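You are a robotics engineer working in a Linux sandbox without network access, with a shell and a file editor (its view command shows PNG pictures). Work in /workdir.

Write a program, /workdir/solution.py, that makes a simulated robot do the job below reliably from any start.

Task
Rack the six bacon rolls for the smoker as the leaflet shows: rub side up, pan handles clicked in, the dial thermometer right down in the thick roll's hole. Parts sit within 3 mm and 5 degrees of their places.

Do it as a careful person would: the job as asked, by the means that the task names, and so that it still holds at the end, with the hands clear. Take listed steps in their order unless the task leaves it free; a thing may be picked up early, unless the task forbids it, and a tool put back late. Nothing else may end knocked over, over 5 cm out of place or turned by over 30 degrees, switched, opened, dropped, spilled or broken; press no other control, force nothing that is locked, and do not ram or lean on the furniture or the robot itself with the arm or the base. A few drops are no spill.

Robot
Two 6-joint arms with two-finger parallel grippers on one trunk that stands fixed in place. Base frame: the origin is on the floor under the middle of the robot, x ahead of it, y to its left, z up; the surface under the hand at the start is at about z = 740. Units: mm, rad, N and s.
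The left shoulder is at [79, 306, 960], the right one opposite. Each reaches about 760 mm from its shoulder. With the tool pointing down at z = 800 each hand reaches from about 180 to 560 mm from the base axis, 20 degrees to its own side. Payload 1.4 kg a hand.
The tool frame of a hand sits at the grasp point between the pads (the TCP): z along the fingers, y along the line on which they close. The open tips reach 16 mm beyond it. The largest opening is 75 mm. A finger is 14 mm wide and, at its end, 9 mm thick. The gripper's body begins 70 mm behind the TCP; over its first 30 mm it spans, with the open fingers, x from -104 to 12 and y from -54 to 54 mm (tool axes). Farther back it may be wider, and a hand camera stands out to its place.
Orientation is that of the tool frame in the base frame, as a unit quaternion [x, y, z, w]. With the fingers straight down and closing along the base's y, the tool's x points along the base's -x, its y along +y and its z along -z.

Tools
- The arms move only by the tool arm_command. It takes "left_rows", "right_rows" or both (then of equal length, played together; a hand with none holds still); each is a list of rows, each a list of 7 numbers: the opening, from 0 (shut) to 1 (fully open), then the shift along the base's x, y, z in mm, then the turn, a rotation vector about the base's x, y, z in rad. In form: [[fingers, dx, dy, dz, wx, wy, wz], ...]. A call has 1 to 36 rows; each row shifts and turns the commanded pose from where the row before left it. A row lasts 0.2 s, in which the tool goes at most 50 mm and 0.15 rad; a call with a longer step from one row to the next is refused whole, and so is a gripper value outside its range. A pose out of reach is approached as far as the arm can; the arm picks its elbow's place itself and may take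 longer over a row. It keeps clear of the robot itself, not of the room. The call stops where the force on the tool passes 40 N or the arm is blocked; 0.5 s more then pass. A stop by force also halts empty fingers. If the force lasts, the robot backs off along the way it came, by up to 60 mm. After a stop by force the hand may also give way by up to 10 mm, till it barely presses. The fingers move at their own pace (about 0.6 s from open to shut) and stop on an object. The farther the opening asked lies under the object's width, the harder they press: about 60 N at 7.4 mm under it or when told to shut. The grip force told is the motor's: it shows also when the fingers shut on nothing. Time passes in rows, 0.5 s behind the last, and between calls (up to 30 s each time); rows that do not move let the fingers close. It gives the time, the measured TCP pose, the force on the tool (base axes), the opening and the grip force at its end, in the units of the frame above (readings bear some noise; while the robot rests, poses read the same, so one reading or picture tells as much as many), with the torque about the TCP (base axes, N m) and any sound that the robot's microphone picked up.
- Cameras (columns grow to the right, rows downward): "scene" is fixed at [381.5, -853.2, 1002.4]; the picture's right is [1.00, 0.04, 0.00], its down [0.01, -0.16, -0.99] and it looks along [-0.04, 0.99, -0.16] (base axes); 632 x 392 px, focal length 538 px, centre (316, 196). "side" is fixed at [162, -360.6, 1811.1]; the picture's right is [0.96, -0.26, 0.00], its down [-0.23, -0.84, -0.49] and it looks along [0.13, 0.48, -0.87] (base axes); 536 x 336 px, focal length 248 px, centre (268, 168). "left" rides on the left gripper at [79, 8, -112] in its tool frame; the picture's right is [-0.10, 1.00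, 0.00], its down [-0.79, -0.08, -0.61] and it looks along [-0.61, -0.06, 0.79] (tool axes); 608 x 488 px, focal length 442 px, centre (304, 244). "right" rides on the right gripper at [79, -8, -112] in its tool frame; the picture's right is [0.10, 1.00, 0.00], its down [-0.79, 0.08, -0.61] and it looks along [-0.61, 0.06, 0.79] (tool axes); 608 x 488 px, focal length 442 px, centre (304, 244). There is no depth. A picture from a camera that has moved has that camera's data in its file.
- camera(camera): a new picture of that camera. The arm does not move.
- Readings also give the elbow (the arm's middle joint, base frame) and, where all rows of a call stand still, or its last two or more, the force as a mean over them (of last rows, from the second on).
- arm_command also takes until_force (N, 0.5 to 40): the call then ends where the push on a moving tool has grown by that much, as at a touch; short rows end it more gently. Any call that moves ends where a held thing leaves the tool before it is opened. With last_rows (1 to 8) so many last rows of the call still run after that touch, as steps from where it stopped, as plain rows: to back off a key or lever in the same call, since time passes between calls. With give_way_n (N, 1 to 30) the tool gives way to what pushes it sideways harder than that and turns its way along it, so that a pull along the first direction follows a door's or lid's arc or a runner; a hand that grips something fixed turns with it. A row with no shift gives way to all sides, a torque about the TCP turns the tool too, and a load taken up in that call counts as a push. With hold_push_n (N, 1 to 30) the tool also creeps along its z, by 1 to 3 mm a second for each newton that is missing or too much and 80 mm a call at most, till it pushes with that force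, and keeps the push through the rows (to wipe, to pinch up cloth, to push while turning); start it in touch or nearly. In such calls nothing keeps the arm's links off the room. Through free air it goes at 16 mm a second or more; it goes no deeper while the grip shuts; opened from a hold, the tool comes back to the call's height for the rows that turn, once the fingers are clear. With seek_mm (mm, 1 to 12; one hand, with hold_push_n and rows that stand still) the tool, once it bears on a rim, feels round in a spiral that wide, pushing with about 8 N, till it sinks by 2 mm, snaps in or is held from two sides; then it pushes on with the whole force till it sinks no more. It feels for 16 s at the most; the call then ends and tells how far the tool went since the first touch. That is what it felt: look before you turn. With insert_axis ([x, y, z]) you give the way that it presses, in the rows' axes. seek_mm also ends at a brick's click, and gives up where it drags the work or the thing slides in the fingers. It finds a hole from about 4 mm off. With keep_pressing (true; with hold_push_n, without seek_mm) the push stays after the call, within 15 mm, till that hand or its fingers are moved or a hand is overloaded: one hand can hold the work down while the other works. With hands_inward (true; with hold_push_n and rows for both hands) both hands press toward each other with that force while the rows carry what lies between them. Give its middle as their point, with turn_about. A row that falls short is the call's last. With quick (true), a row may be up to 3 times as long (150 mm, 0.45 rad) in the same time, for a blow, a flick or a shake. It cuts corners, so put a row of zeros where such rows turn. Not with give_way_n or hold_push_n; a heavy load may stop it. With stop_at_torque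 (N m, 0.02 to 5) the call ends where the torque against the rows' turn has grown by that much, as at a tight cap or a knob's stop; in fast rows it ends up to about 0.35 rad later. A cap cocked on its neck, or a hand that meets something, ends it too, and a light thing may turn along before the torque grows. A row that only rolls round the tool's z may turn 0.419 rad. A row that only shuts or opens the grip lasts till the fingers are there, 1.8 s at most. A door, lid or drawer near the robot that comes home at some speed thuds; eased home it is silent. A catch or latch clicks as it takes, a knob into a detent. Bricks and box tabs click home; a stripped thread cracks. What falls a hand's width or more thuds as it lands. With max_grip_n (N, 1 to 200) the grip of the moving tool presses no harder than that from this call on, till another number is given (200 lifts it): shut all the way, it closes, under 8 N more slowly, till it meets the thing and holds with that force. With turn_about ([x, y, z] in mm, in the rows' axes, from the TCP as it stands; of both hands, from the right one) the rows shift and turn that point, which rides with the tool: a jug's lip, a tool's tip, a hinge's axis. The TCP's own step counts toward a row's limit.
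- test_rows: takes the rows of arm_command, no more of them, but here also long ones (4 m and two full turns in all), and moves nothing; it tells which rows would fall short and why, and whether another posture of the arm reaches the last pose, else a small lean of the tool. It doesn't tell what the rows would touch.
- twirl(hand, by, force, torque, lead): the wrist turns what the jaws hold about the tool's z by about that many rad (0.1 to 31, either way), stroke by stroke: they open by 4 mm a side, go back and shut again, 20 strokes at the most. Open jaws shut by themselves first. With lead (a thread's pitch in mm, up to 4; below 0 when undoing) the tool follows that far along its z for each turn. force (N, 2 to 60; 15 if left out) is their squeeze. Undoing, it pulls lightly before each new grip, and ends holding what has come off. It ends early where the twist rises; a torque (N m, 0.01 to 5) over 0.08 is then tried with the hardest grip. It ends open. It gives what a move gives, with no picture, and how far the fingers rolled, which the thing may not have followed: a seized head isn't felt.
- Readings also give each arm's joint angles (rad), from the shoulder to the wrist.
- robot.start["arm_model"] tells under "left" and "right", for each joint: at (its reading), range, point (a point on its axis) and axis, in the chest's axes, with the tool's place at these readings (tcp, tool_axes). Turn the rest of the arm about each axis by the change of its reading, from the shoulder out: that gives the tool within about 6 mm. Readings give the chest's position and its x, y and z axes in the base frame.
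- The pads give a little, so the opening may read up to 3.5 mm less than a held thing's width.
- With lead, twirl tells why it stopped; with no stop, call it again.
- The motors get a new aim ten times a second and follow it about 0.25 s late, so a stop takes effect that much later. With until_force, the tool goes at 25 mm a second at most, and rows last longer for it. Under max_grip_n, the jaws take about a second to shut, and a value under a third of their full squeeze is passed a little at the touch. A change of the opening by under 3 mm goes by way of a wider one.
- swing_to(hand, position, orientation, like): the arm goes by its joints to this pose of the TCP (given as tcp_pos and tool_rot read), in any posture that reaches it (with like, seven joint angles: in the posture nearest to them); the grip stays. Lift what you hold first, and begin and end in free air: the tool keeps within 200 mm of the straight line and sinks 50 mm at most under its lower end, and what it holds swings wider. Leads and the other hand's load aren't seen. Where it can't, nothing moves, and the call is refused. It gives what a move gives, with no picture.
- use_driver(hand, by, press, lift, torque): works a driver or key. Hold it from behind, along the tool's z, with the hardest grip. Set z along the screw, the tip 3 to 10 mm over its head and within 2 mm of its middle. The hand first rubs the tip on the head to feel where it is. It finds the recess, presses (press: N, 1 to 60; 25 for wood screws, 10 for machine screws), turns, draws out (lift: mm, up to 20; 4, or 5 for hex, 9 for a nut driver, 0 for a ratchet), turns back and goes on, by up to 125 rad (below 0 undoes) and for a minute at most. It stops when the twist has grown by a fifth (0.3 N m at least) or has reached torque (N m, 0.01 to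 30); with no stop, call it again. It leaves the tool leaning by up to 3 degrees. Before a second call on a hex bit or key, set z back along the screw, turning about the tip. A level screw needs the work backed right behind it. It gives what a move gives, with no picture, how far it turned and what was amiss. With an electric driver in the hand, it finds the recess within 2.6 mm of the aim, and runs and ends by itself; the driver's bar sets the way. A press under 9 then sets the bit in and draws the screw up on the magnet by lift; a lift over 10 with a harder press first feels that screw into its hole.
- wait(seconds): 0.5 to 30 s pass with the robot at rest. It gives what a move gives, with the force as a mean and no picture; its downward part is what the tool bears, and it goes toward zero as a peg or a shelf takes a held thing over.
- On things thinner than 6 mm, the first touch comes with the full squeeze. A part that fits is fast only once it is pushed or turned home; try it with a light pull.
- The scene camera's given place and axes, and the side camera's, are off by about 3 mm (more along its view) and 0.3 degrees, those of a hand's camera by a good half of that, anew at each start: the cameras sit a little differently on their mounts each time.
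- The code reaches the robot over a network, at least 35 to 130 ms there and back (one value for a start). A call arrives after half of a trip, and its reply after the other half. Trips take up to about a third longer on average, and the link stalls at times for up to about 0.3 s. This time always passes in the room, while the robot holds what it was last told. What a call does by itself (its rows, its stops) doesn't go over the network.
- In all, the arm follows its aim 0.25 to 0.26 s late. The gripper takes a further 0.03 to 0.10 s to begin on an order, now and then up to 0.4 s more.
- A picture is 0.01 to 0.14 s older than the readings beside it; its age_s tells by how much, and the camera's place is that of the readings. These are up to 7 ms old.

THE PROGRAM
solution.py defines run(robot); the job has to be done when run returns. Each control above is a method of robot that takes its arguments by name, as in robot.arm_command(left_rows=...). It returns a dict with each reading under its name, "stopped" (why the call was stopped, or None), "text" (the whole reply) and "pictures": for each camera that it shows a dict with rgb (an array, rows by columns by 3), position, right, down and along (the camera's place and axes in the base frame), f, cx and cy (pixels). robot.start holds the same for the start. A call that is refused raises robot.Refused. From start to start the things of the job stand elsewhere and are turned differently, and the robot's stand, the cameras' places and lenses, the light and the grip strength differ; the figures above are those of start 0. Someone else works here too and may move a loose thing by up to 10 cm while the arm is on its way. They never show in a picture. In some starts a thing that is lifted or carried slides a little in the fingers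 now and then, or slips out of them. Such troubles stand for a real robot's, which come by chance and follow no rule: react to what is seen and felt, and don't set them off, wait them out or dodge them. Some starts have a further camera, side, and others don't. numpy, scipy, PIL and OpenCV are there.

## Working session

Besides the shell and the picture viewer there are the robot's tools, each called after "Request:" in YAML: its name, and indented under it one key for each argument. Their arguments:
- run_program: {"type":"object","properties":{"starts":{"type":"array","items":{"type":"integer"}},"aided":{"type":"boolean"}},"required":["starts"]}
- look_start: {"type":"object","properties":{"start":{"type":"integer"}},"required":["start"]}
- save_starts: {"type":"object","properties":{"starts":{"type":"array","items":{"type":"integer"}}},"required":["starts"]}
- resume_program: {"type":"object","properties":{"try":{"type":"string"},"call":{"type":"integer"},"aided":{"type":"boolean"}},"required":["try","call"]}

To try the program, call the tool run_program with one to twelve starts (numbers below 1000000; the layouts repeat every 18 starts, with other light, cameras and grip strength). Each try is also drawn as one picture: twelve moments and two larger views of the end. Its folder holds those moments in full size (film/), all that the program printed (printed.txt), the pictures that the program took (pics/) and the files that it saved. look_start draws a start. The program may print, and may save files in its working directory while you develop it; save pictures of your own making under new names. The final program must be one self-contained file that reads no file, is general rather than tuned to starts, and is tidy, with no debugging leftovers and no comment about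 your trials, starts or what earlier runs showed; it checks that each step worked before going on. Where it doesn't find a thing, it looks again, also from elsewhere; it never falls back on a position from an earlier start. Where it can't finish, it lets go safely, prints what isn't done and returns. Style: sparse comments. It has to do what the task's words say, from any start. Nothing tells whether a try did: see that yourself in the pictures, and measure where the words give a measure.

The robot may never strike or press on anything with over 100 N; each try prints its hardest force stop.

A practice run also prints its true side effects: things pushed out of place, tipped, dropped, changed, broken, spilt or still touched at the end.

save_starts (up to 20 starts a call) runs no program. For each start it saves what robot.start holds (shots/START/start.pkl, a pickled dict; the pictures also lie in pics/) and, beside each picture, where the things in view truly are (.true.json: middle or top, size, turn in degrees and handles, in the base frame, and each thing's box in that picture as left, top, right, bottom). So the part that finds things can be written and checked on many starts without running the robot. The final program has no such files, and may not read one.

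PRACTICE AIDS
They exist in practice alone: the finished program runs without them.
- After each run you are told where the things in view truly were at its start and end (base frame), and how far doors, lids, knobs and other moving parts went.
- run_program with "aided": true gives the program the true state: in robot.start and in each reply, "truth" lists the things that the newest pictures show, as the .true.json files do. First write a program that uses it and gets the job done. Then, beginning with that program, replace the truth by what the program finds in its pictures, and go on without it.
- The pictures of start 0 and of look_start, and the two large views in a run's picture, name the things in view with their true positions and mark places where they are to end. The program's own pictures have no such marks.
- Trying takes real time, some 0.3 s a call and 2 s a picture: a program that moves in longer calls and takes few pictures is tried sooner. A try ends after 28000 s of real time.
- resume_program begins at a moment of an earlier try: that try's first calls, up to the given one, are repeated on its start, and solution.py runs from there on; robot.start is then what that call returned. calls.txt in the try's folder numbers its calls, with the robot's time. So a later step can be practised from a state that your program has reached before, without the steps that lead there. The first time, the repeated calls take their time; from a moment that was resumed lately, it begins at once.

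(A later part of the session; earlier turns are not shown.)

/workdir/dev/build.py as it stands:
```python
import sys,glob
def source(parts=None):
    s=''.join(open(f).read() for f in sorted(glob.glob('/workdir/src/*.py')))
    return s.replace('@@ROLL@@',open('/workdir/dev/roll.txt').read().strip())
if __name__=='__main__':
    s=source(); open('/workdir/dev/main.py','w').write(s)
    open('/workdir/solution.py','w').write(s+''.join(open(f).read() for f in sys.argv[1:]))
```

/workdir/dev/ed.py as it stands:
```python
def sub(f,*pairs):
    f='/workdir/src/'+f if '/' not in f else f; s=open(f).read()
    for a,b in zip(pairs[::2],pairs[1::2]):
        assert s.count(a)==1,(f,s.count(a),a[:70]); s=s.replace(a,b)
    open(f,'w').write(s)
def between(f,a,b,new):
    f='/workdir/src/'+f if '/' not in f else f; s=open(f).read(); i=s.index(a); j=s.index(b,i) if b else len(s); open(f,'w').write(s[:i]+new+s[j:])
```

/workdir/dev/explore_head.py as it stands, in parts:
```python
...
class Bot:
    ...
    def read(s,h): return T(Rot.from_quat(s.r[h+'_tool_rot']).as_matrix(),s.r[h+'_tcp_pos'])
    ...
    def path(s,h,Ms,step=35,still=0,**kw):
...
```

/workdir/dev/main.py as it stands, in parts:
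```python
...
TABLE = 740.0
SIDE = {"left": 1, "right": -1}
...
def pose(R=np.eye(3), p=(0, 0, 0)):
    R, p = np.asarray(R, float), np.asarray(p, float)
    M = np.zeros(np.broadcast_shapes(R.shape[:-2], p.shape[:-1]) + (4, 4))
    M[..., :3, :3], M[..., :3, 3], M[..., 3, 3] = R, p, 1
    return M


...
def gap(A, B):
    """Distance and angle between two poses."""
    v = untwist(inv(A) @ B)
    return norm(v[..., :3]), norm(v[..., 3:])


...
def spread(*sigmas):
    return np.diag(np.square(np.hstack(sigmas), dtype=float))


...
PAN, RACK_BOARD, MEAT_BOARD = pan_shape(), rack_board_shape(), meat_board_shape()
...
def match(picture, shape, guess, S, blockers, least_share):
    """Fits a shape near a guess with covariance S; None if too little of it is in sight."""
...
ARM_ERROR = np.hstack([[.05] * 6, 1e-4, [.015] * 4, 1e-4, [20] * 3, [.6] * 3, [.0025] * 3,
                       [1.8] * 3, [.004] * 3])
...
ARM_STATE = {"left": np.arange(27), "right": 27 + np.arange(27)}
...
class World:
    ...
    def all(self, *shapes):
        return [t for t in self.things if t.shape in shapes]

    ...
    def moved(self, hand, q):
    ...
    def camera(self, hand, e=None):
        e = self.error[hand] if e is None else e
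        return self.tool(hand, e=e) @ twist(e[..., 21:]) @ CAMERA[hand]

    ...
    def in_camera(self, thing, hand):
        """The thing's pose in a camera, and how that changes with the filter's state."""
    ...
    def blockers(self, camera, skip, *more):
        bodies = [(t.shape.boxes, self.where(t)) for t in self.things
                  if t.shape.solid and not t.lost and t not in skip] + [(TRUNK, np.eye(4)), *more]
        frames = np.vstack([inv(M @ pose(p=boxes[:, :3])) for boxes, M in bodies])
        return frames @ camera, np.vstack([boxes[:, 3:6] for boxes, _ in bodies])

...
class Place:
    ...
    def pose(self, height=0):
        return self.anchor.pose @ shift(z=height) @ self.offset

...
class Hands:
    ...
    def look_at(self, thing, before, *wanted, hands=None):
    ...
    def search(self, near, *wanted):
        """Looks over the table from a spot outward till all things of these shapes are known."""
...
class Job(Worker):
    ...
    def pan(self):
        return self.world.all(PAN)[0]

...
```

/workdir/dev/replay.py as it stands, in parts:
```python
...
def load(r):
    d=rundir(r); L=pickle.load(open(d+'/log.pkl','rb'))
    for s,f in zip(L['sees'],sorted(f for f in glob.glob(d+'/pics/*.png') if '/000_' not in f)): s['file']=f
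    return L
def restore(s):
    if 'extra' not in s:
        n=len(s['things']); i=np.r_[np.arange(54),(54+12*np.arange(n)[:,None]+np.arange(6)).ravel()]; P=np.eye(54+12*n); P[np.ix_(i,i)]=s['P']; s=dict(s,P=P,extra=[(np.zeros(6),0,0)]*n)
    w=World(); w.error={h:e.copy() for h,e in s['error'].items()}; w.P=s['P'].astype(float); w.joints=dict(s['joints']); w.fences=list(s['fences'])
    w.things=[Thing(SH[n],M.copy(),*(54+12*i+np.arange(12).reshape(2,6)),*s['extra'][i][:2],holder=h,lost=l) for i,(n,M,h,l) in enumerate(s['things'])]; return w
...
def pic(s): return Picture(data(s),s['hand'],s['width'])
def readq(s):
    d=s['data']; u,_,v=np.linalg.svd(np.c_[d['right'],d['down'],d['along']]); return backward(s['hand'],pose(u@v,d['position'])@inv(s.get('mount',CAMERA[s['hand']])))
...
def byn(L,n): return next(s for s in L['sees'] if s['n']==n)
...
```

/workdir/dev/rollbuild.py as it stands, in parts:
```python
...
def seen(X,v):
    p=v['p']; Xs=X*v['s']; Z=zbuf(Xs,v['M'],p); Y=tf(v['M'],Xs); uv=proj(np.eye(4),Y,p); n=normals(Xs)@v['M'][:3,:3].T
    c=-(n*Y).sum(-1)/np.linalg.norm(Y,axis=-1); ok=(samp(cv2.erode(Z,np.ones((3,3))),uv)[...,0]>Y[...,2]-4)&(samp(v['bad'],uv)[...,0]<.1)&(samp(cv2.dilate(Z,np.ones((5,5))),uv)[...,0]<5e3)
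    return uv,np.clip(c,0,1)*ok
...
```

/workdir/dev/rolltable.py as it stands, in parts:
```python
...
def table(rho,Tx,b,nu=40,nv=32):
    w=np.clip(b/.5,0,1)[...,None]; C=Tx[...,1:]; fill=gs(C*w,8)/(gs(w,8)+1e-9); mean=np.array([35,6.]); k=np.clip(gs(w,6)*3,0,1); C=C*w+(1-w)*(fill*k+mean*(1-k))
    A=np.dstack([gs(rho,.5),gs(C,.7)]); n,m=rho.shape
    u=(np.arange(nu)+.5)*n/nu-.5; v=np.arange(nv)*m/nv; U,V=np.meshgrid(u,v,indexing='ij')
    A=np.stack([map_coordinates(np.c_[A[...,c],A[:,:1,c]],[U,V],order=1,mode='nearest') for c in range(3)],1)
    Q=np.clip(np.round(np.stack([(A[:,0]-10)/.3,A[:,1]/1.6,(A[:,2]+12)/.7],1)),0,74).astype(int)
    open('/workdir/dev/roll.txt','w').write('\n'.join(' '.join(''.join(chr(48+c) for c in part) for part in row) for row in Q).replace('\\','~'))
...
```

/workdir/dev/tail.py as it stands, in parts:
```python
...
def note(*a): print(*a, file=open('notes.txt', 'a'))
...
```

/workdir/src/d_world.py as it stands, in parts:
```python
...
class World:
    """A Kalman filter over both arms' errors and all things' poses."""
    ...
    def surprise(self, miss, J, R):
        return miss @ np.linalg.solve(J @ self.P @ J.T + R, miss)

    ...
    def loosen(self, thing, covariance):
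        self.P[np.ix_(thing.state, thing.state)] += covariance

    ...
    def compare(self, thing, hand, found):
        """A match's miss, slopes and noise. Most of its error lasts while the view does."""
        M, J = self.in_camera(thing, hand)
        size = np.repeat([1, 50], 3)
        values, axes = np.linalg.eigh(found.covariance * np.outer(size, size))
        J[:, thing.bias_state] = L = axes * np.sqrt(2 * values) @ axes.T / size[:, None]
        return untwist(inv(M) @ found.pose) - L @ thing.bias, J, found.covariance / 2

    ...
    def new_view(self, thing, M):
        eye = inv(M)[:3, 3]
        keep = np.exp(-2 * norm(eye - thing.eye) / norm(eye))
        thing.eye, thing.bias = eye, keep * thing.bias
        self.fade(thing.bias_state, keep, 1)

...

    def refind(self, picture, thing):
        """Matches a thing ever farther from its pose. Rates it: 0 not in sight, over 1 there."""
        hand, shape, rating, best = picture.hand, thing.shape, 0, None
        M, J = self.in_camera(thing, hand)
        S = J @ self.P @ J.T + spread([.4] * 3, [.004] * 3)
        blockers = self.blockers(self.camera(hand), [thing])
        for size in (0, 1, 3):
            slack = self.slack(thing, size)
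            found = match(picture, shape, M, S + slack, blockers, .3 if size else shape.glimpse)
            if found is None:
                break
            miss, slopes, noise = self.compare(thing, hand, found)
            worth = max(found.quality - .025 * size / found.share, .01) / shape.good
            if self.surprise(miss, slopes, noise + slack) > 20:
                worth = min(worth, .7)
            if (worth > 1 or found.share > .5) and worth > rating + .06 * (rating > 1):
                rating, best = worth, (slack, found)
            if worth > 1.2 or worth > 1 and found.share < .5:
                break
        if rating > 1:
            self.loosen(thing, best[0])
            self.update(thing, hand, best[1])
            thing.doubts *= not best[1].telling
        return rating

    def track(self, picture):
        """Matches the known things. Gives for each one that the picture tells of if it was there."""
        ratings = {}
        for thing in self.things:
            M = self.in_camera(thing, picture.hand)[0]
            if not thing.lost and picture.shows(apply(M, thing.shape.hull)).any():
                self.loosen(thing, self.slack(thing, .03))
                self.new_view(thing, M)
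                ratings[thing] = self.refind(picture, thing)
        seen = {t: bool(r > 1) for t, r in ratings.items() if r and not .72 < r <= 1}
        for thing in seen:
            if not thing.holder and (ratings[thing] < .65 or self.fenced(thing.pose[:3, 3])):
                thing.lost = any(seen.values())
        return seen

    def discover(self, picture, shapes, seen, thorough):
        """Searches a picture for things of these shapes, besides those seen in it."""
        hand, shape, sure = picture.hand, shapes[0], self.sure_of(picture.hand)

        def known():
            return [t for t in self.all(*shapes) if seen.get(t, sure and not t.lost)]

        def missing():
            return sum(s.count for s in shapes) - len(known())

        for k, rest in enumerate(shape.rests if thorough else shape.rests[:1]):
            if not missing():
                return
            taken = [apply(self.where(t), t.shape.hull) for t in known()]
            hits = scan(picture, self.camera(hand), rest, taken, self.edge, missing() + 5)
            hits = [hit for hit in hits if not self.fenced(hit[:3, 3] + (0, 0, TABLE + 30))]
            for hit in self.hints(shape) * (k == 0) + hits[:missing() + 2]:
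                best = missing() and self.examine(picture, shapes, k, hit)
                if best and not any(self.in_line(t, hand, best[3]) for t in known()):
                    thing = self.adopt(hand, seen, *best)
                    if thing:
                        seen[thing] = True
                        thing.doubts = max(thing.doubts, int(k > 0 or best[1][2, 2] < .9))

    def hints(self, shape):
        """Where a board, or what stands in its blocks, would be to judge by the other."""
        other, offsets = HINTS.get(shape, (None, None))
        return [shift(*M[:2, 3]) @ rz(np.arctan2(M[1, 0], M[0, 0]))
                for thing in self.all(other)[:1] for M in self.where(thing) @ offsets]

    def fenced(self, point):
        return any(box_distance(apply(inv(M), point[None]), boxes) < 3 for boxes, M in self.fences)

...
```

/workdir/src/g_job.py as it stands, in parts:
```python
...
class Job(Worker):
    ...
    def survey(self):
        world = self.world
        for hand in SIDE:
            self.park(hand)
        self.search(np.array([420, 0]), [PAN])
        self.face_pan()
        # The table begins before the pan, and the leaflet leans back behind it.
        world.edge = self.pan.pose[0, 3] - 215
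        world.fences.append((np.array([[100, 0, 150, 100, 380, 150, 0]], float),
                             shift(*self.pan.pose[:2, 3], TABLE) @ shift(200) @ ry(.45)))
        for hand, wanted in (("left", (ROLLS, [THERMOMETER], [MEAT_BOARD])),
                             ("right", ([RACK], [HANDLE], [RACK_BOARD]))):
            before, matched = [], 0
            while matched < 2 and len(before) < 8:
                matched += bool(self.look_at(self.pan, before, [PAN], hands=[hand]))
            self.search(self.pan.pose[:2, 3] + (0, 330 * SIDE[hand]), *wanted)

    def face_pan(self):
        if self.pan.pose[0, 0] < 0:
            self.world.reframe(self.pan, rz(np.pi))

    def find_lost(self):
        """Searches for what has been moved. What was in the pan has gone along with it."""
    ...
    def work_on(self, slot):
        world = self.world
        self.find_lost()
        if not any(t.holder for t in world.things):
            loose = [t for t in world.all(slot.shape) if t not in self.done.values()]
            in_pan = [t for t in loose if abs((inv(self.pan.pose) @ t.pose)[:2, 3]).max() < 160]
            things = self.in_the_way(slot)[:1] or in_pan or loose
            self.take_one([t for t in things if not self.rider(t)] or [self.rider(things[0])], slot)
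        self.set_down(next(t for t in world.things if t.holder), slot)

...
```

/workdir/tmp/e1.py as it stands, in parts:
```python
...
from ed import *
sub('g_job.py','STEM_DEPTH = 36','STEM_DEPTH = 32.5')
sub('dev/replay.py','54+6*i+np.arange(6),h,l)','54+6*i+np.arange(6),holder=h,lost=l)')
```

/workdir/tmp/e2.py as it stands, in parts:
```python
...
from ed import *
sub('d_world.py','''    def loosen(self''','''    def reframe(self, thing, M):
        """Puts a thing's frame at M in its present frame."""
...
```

View /workdir/tmp/m.png

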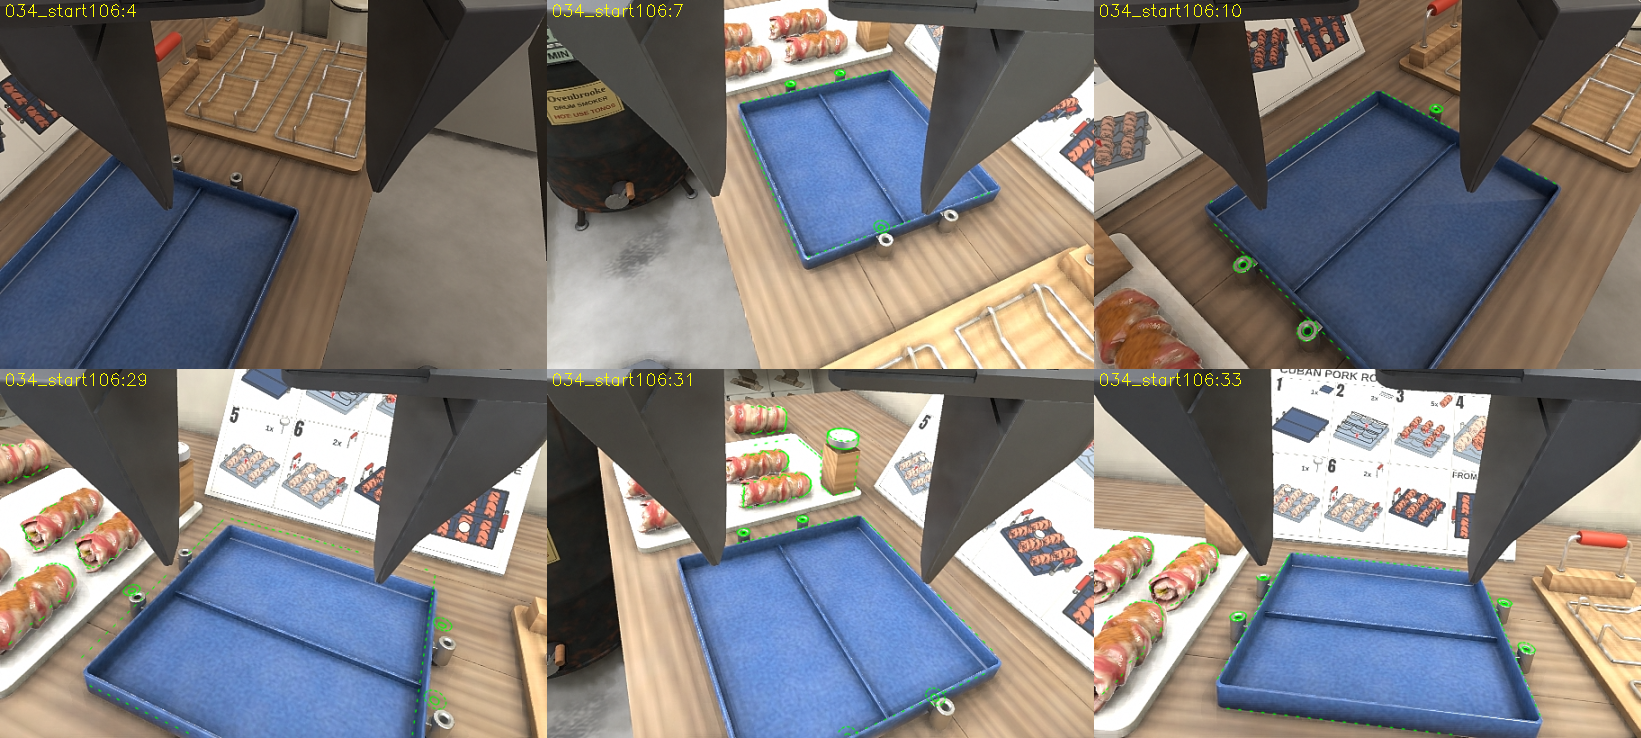

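```bash
cd /workdir && cat > tmp/t43.py <<'E'
import sys; sys.path.insert(0,'/workdir/dev')
from replay import *
L=load('034_start106')
for n in (7,10,12,29,31,33):
    s=byn(L,n); w=restore(s['post'] if n<11 else s['pre']); h=s['hand']; p=pic(s); w.moved(h,readq(s)); t=w.all(PAN)[0]
    M,J=w.in_camera(t,h); A=J[:,ARM_STATE[h]]; out=[]
    for f in (0,.1,.2,.3,.5,1):
        m=match(p,PAN,M,J@w.P@J.T+spread([.4]*3,[.004]*3)+A@spread(f*ARM_ERROR)@A.T,w.blockers(w.camera(h),[t]),.3); out.append((f,round(float(m.quality),2),round(float(gap(M,m.pose)[0]),1)))
    print(n,out)
E
python tmp/t43.py; cat > tmp/t44.py <<'E'
import sys,glob,re,numpy as np
for d in sorted(glob.glob('/workdir/runs/0[23][0-9]_*')):
    if int(d.split('/')[-1][:3])<24: continue
    try: txt=open(d+'/notes.txt').read()
    except Exception: continue
    a=txt.split('WORK_ON')[0]
    print(d.split('/')[-1],' '.join(h+q+st for h,q,sh,st in re.findall(r'#\d+ ([lr]) \S+ pan(?:!!)? 0\.(\d\d)/(\d\.\d)(\**)',a) if float(sh)>.45)[:100])
E
python tmp/t44.py
```

```text
7 [(0, 0.82, 0.1), (0.1, 0.82, 0.1), (0.2, 0.82, 0.1), (0.3, 0.82, 0.1), (0.5, 0.82, 0.0), (1, 0.95, 6.5)]
10 [(0, 0.88, 0.1), (0.1, 0.88, 0.1), (0.2, 0.88, 0.1), (0.3, 0.88, 0.1), (0.5, 0.88, 0.1), (1, 0.88, 0.1)]
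12 [(0, 0.96, 2.2), (0.1, 0.96, 2.2), (0.2, 0.96, 2.2), (0.3, 0.96, 2.2), (0.5, 0.96, 2.2), (1, 0.96, 2.2)]
29 [(0, 0.61, 21.0), (0.1, 0.65, 21.5), (0.2, 0.93, 24.1), (0.3, 0.94, 24.1), (0.5, 0.94, 24.1), (1, 0.94, 24.1)]
31 [(0, 0.73, 1.9), (0.1, 0.73, 1.6), (0.2, 0.78, 6.8), (0.3, 0.89, 7.9), (0.5, 0.91, 8.0), (1, 0.92, 8.0)]
33 [(0, 0.88, 16.7), (0.1, 0.89, 16.8), (0.2, 0.89, 16.8), (0.3, 0.89, 16.8), (0.5, 0.9, 16.9), (1, 0.9, 16.9)]
024_start1 l93* l93 l90 l86 r94* r92
024_start2 l97* l98 l97 r88
024_start4 l95* l91 l95 l91 r94* r90 r96
024_start5 l89* l95 l91 r91* r88
024_start6 l95* l94 l95 r93* r90
024_start8 l92* l94 l93 l91 r93* r91 r85 r87
025_start14 l91* l96 l95 l89 l94 r93* r87 r87
025_start15 l94* l94 l94 l89 l87 r95* r95 r91 l91 r93
025_start3 l97* l97* l88 r93* r96 r89 l93 r95
025_start7 l88* l95 l92 r94* r86
026_start10 l96* l97 l87 r96* r93
026_start13 l86* l92 l86 l83 l92 r96* r95 r88
026_start14 l91* l94 l94 l89 r95* r87
026_start15 l94* l96 l93 l87 r93* r96 r88
026_start16 l90* l87 l92 l89 l97 l97 l89 l91
026_start17 l94* l95 l92 r96* r93 r84
026_start8 l93* l93 l96 l91 l90 r96* r92 r92
027_start17 l94* l95 l93 r95* r92 r75 l84 l74 l91 l92 l93 l86 r91 r77
027_start2 l96* l97 l97 r95* r90
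027_start3 l98* l95* l87 l92 l90 r94* r95 l90 l72 l91** l86 l76 r93 r80** r47** l89 l84 l77 l79 r95 r93* r69 r9
028_start1 l93* l94 l91 r95 r95 r87 r84 l90 l91 r89 r81 r90 r83 r86
028_start13 l85* l93 l86 l82 l92 r96* r91
028_start4 l94* l94* l96 l93 r94* r90
029_start12 r96 l96* l91 l84 r97 r97 r89
029_start14 l92* l95 l94 l88 r93* r87
029_start15 l93* l95 l94 l90 r95* r96 r90
029_start16 l90* l87 l95 l90 r90* r88 l91
030_start0 l96* l95 l93 l94 r96* r91 r86
030_start1 l95* l95 l89 r95* r95 r81
030_start2 l96* l95 l95 l91 r95* r89
030_start3 l96* l96* l92 r94* r94 r88
030_start5 l88* l97 l91 r91* r84
030_start9 l91* l92 l95 l86 l93 r94* r89 r84
031_start0 l96* l94 l94 l90 r96* r93 r89 l91
031_start2 l96 l96 l97 r89
031_start3 l98* l94* l87 l90 l95 r94* r95 r90
031_start5 l87* l92 l90 l96 r91* r86
031_start9 l91* l91 l95 l88 r92* r89
032_start100 l96* l96 l89 r96* r96 r87
032_start101 l94* l88 l93 l92 r95* r88 r85
032_start102 l92* l95 l91 l87 r93* r90
032_start103 l89* l96 l92 l90 r95* r96 r87 r90
032_start104 l92* l95 l94 l91 l91 l93 r95 r94
032_start105 l93* l94 l92 l83 l88 l82
033_start104 l94* l91 l93 l86 r96** r92
033_start105 l87* l94 l90 l82 l72 r91* r92
033_start106 r81* l88* l96 l91 r64** r72** r91**
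033_start107 r95 l97* l96 r93 r95 r87
033_start123 r91* l91* l92 l85 l76 r94 r96
033_start141 r90* l92* l94 l90 r86 r94* r95
034_start106 r82* l88 l96 l92 l97 r66** r72** r89**
```

```bash
cd /workdir && cat > tmp/e43.py <<'E'
import sys; sys.path.insert(0,'/workdir/dev')
from ed import sub,between
sub('d_world.py','''            hits = [hit for hit in hits if not self.fenced(hit[:3, 3] + (0, 0, TABLE + 30))]
            for hit in self.hints(shape) * (k == 0) + hits[:missing() + 2]:
''','''            hints, hits = ([M for M in spots if not self.fenced(M[:3, 3] + (0, 0, TABLE + 30))]
                           for spots in (self.hints(shape) * (k == 0), hits))
            for hit in hints + hits[:missing() + 2]:
''','''    def refind(self, picture, thing):
        """Matches a thing ever farther from its pose. Rates it: 0 not in sight, over 1 there."""
        hand, shape, rating, best = picture.hand, thing.shape, 0, None
        M, J = self.in_camera(thing, hand)
        S = J @ self.P @ J.T + spread([.4] * 3, [.004] * 3)
        blockers = self.blockers(self.camera(hand), [thing])
        for size in (0, 1, 3):
            slack = self.slack(thing, size)
            found = match(picture, shape, M, S + slack, blockers, .3 if size else shape.glimpse)
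''','''    def match(self, picture, thing, slack, least_share):
        M, J = self.in_camera(thing, picture.hand)
        S = J @ self.P @ J.T + spread([.4] * 3, [.004] * 3) + slack
        blockers = self.blockers(self.camera(picture.hand), [thing])
        return match(picture, thing.shape, M, S, blockers, least_share)

    def check_arm(self, picture, pan):
        """Trusts an arm less if the pan then fits clearly better than anywhere on the table."""
        i, doubt, best = ARM_STATE[picture.hand], spread(.7 * ARM_ERROR), .72
        for size in (0, 8):
            found = self.match(picture, pan, self.slack(pan, size), .5)
            if found is None or found.quality > .88:
                return
            best = max(best, found.quality)
        J = self.in_camera(pan, picture.hand)[1][:, i]
        found = self.match(picture, pan, J @ doubt @ J.T, .5)
        if found and found.quality > best + .06:
            self.P[np.ix_(i, i)] += doubt

    def refind(self, picture, thing):
        """Matches a thing ever farther from its pose. Rates it: 0 not in sight, over 1 there."""
        hand, shape, rating, best = picture.hand, thing.shape, 0, None
        for size in (0, 1, 3):
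            slack = self.slack(thing, size)
            found = self.match(picture, thing, slack, .3 if size else shape.glimpse)
''','''                self.new_view(thing, M)
''','''                self.new_view(thing, M)
                if thing.shape is PAN:
                    self.check_arm(picture, thing)
''')
sub('g_job.py','''            before, matched = [], 0
            while matched < 2 and len(before) < 8:
                matched += bool(self.look_at(self.pan, before, [PAN], hands=[hand]))
            self.search(self.pan.pose[:2, 3] + (0, 330 * SIDE[hand]), *wanted)
''','''            self.calibrate(hand)
            self.search(self.pan.pose[:2, 3] + (0, 330 * SIDE[hand]), *wanted)

    def calibrate(self, hand):
        """Learns an arm's errors from how the pan looks."""
        before, matched = [], 0
        while matched < 2 and len(before) < 8:
            matched += bool(self.look_at(self.pan, before, [PAN], hands=[hand]))
        self.face_pan()
''','''        self.find_lost()
        if not any(t.holder for t in world.things):
''','''        self.find_lost()
        if self.tries[slot] % 5 == 4:
            for hand in SIDE:
                self.calibrate(hand)
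            self.find_lost()
        if not any(t.holder for t in world.things):
''')
E
python tmp/e43.py && python dev/build.py dev/tail.py && cat > tmp/t45.py <<'E'
import sys; sys.path.insert(0,'/workdir/dev')
from replay import *
L=load('034_start106'); w=restore(byn(L,29)['pre'])
for n in (29,31,33,35,37):
    s=byn(L,n); h=s['hand']; p=pic(s); w.moved(h,readq(s)); P0=np.trace(w.P[27:33,27:33]); seen=w.track(p); t=w.all(PAN)[0]
    print(n,P0,[(u.shape.name,ok,round(float(w.match(p,u,0,0).quality),2)) for u,ok in seen.items()],t.pose[:3,3])
E
python tmp/t45.py
```

```text
29 0.006423742823244538 [('pan', False, 0.22), ('slim roll', True, 0.87), ('slim roll', True, 0.84), ('slim roll', True, 0.86), ('thick roll', True, 0.86)] [494.47 124.45 740.  ]
31 0.004173245266071503 [('pan', True, 0.92), ('slim roll', True, 0.84), ('slim roll', True, 0.82), ('meat board', True, 0.98), ('thermometer', True, 0.93), ('thick roll', True, 0.83)] [490.23 120.67 740.  ]
33 0.0070012107622502194 [('pan', True, 0.9), ('slim roll', True, 0.83), ('slim roll', True, 0.83), ('slim roll', True, 0.85)] [489.58 118.82 740.  ]
35 0.004515294847419778 [('pan', True, 0.94)] [488.88 119.5  740.  ]
37 0.003992541421143415 [('pan', True, 0.9)] [488.38 120.46 740.  ]
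```

```bash
cd /workdir && cat > tmp/t46.py <<'E'
import sys; sys.path.insert(0,'/workdir/dev')
from replay import *
L=load('034_start106'); w=restore(byn(L,29)['pre'])
s=byn(L,29); h=s['hand']; p=pic(s); w.moved(h,readq(s)); t=w.all(PAN)[0]; J=w.in_camera(t,h)[1][:,ARM_STATE[h]]
for z in (0,8): m=w.match(p,t,w.slack(t,z),.5); print(z,m and (m.quality,m.share))
for f in np.arange(.2,1.2,.1): m=w.match(p,t,J@spread(f*ARM_ERROR)@J.T,.5); print(f,m and (m.quality,m.share))
E
python tmp/t46.py
```

```text
0 (np.float64(0.6100644313769273), np.float64(0.7663043478260869))
8 (np.float64(0.9361322488529037), np.float64(0.7608695652173914))
0.2 (np.float64(0.9348394638216498), np.float64(0.7608695652173914))
0.30000000000000004 (np.float64(0.9359769039389986), np.float64(0.7608695652173914))
0.4000000000000001 (np.float64(0.9361645609701451), np.float64(0.7608695652173914))
0.5000000000000001 (np.float64(0.9360200964346778), np.float64(0.7608695652173914))
0.6000000000000001 (np.float64(0.9360003271889342), np.float64(0.7608695652173914))
0.7000000000000002 (np.float64(0.9361162227494276), np.float64(0.7608695652173914))
0.8000000000000003 (np.float64(0.936278750627108), np.float64(0.7608695652173914))
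0.9000000000000001 (np.float64(0.9362084840622151), np.float64(0.7608695652173914))
1.0000000000000002 (np.float64(0.9359857479242633), np.float64(0.7608695652173914))
1.1000000000000003 (np.float64(0.9359787560411653), np.float64(0.7608695652173914))
```

```bash
cd /workdir && cat > tmp/e44.py <<'E'
import sys; sys.path.insert(0,'/workdir/dev')
from ed import sub,between
between('d_world.py','    def check_arm(','    def refind(','''    def check_arm(self, picture, pan):
        """Trusts both an arm and the pan's place less if the pan fits best well off it."""
        i, doubt, slack = ARM_STATE[picture.hand], spread(.5 * ARM_ERROR), self.slack(pan, 4)
        J = self.in_camera(pan, picture.hand)[1][:, i]
        tight, free = (self.match(picture, pan, S, .5) for S in (0, slack + J @ doubt @ J.T))
        if tight and free and free.quality > max(tight.quality - .01, .8):
            miss, slopes, noise = self.compare(pan, picture.hand, free)
            if self.surprise(miss, slopes, noise + self.slack(pan, 1)) > 30:
                self.P[np.ix_(i, i)] += doubt
                self.loosen(pan, slack)

''')
E
python tmp/e44.py && python tmp/t45.py; cat >> dev/tail.py <<'E'
_check_arm = World.check_arm
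def check_arm(self, picture, pan):
    a = np.trace(self.P); _check_arm(self, picture, pan)
    if np.trace(self.P) > a + 1: note('ARM LOOSENED', picture.hand)
World.check_arm = check_arm
E
python dev/build.py dev/tail.py; rm -rf runs/00* runs/01*; df -h . | tail -1
```

```text
29 0.006423742823244538 [('pan', True, 0.94), ('slim roll', True, 0.87), ('slim roll', True, 0.83), ('slim roll', True, 0.89), ('thick roll', True, 0.86)] [507.73 125.52 739.99]
31 0.006918625108625521 [('pan', True, 0.92), ('slim roll', True, 0.84), ('slim roll', True, 0.82), ('meat board', True, 0.98), ('thermometer', True, 0.93), ('thick roll', True, 0.83)] [506.08 124.54 739.99]
33 0.004527970306545517 [('pan', True, 0.9), ('slim roll', True, 0.84), ('slim roll', True, 0.83), ('meat board', True, 1.0), ('slim roll', True, 0.85)] [508.68 123.12 739.99]
35 0.0031568039608454914 [('pan', True, 0.94)] [509.03 122.45 739.99]
37 0.0027211278664971803 [('pan', True, 0.9)] [508.56 122.85 739.99]
/dev/vda        252G  2.1G   80G   3% /
```

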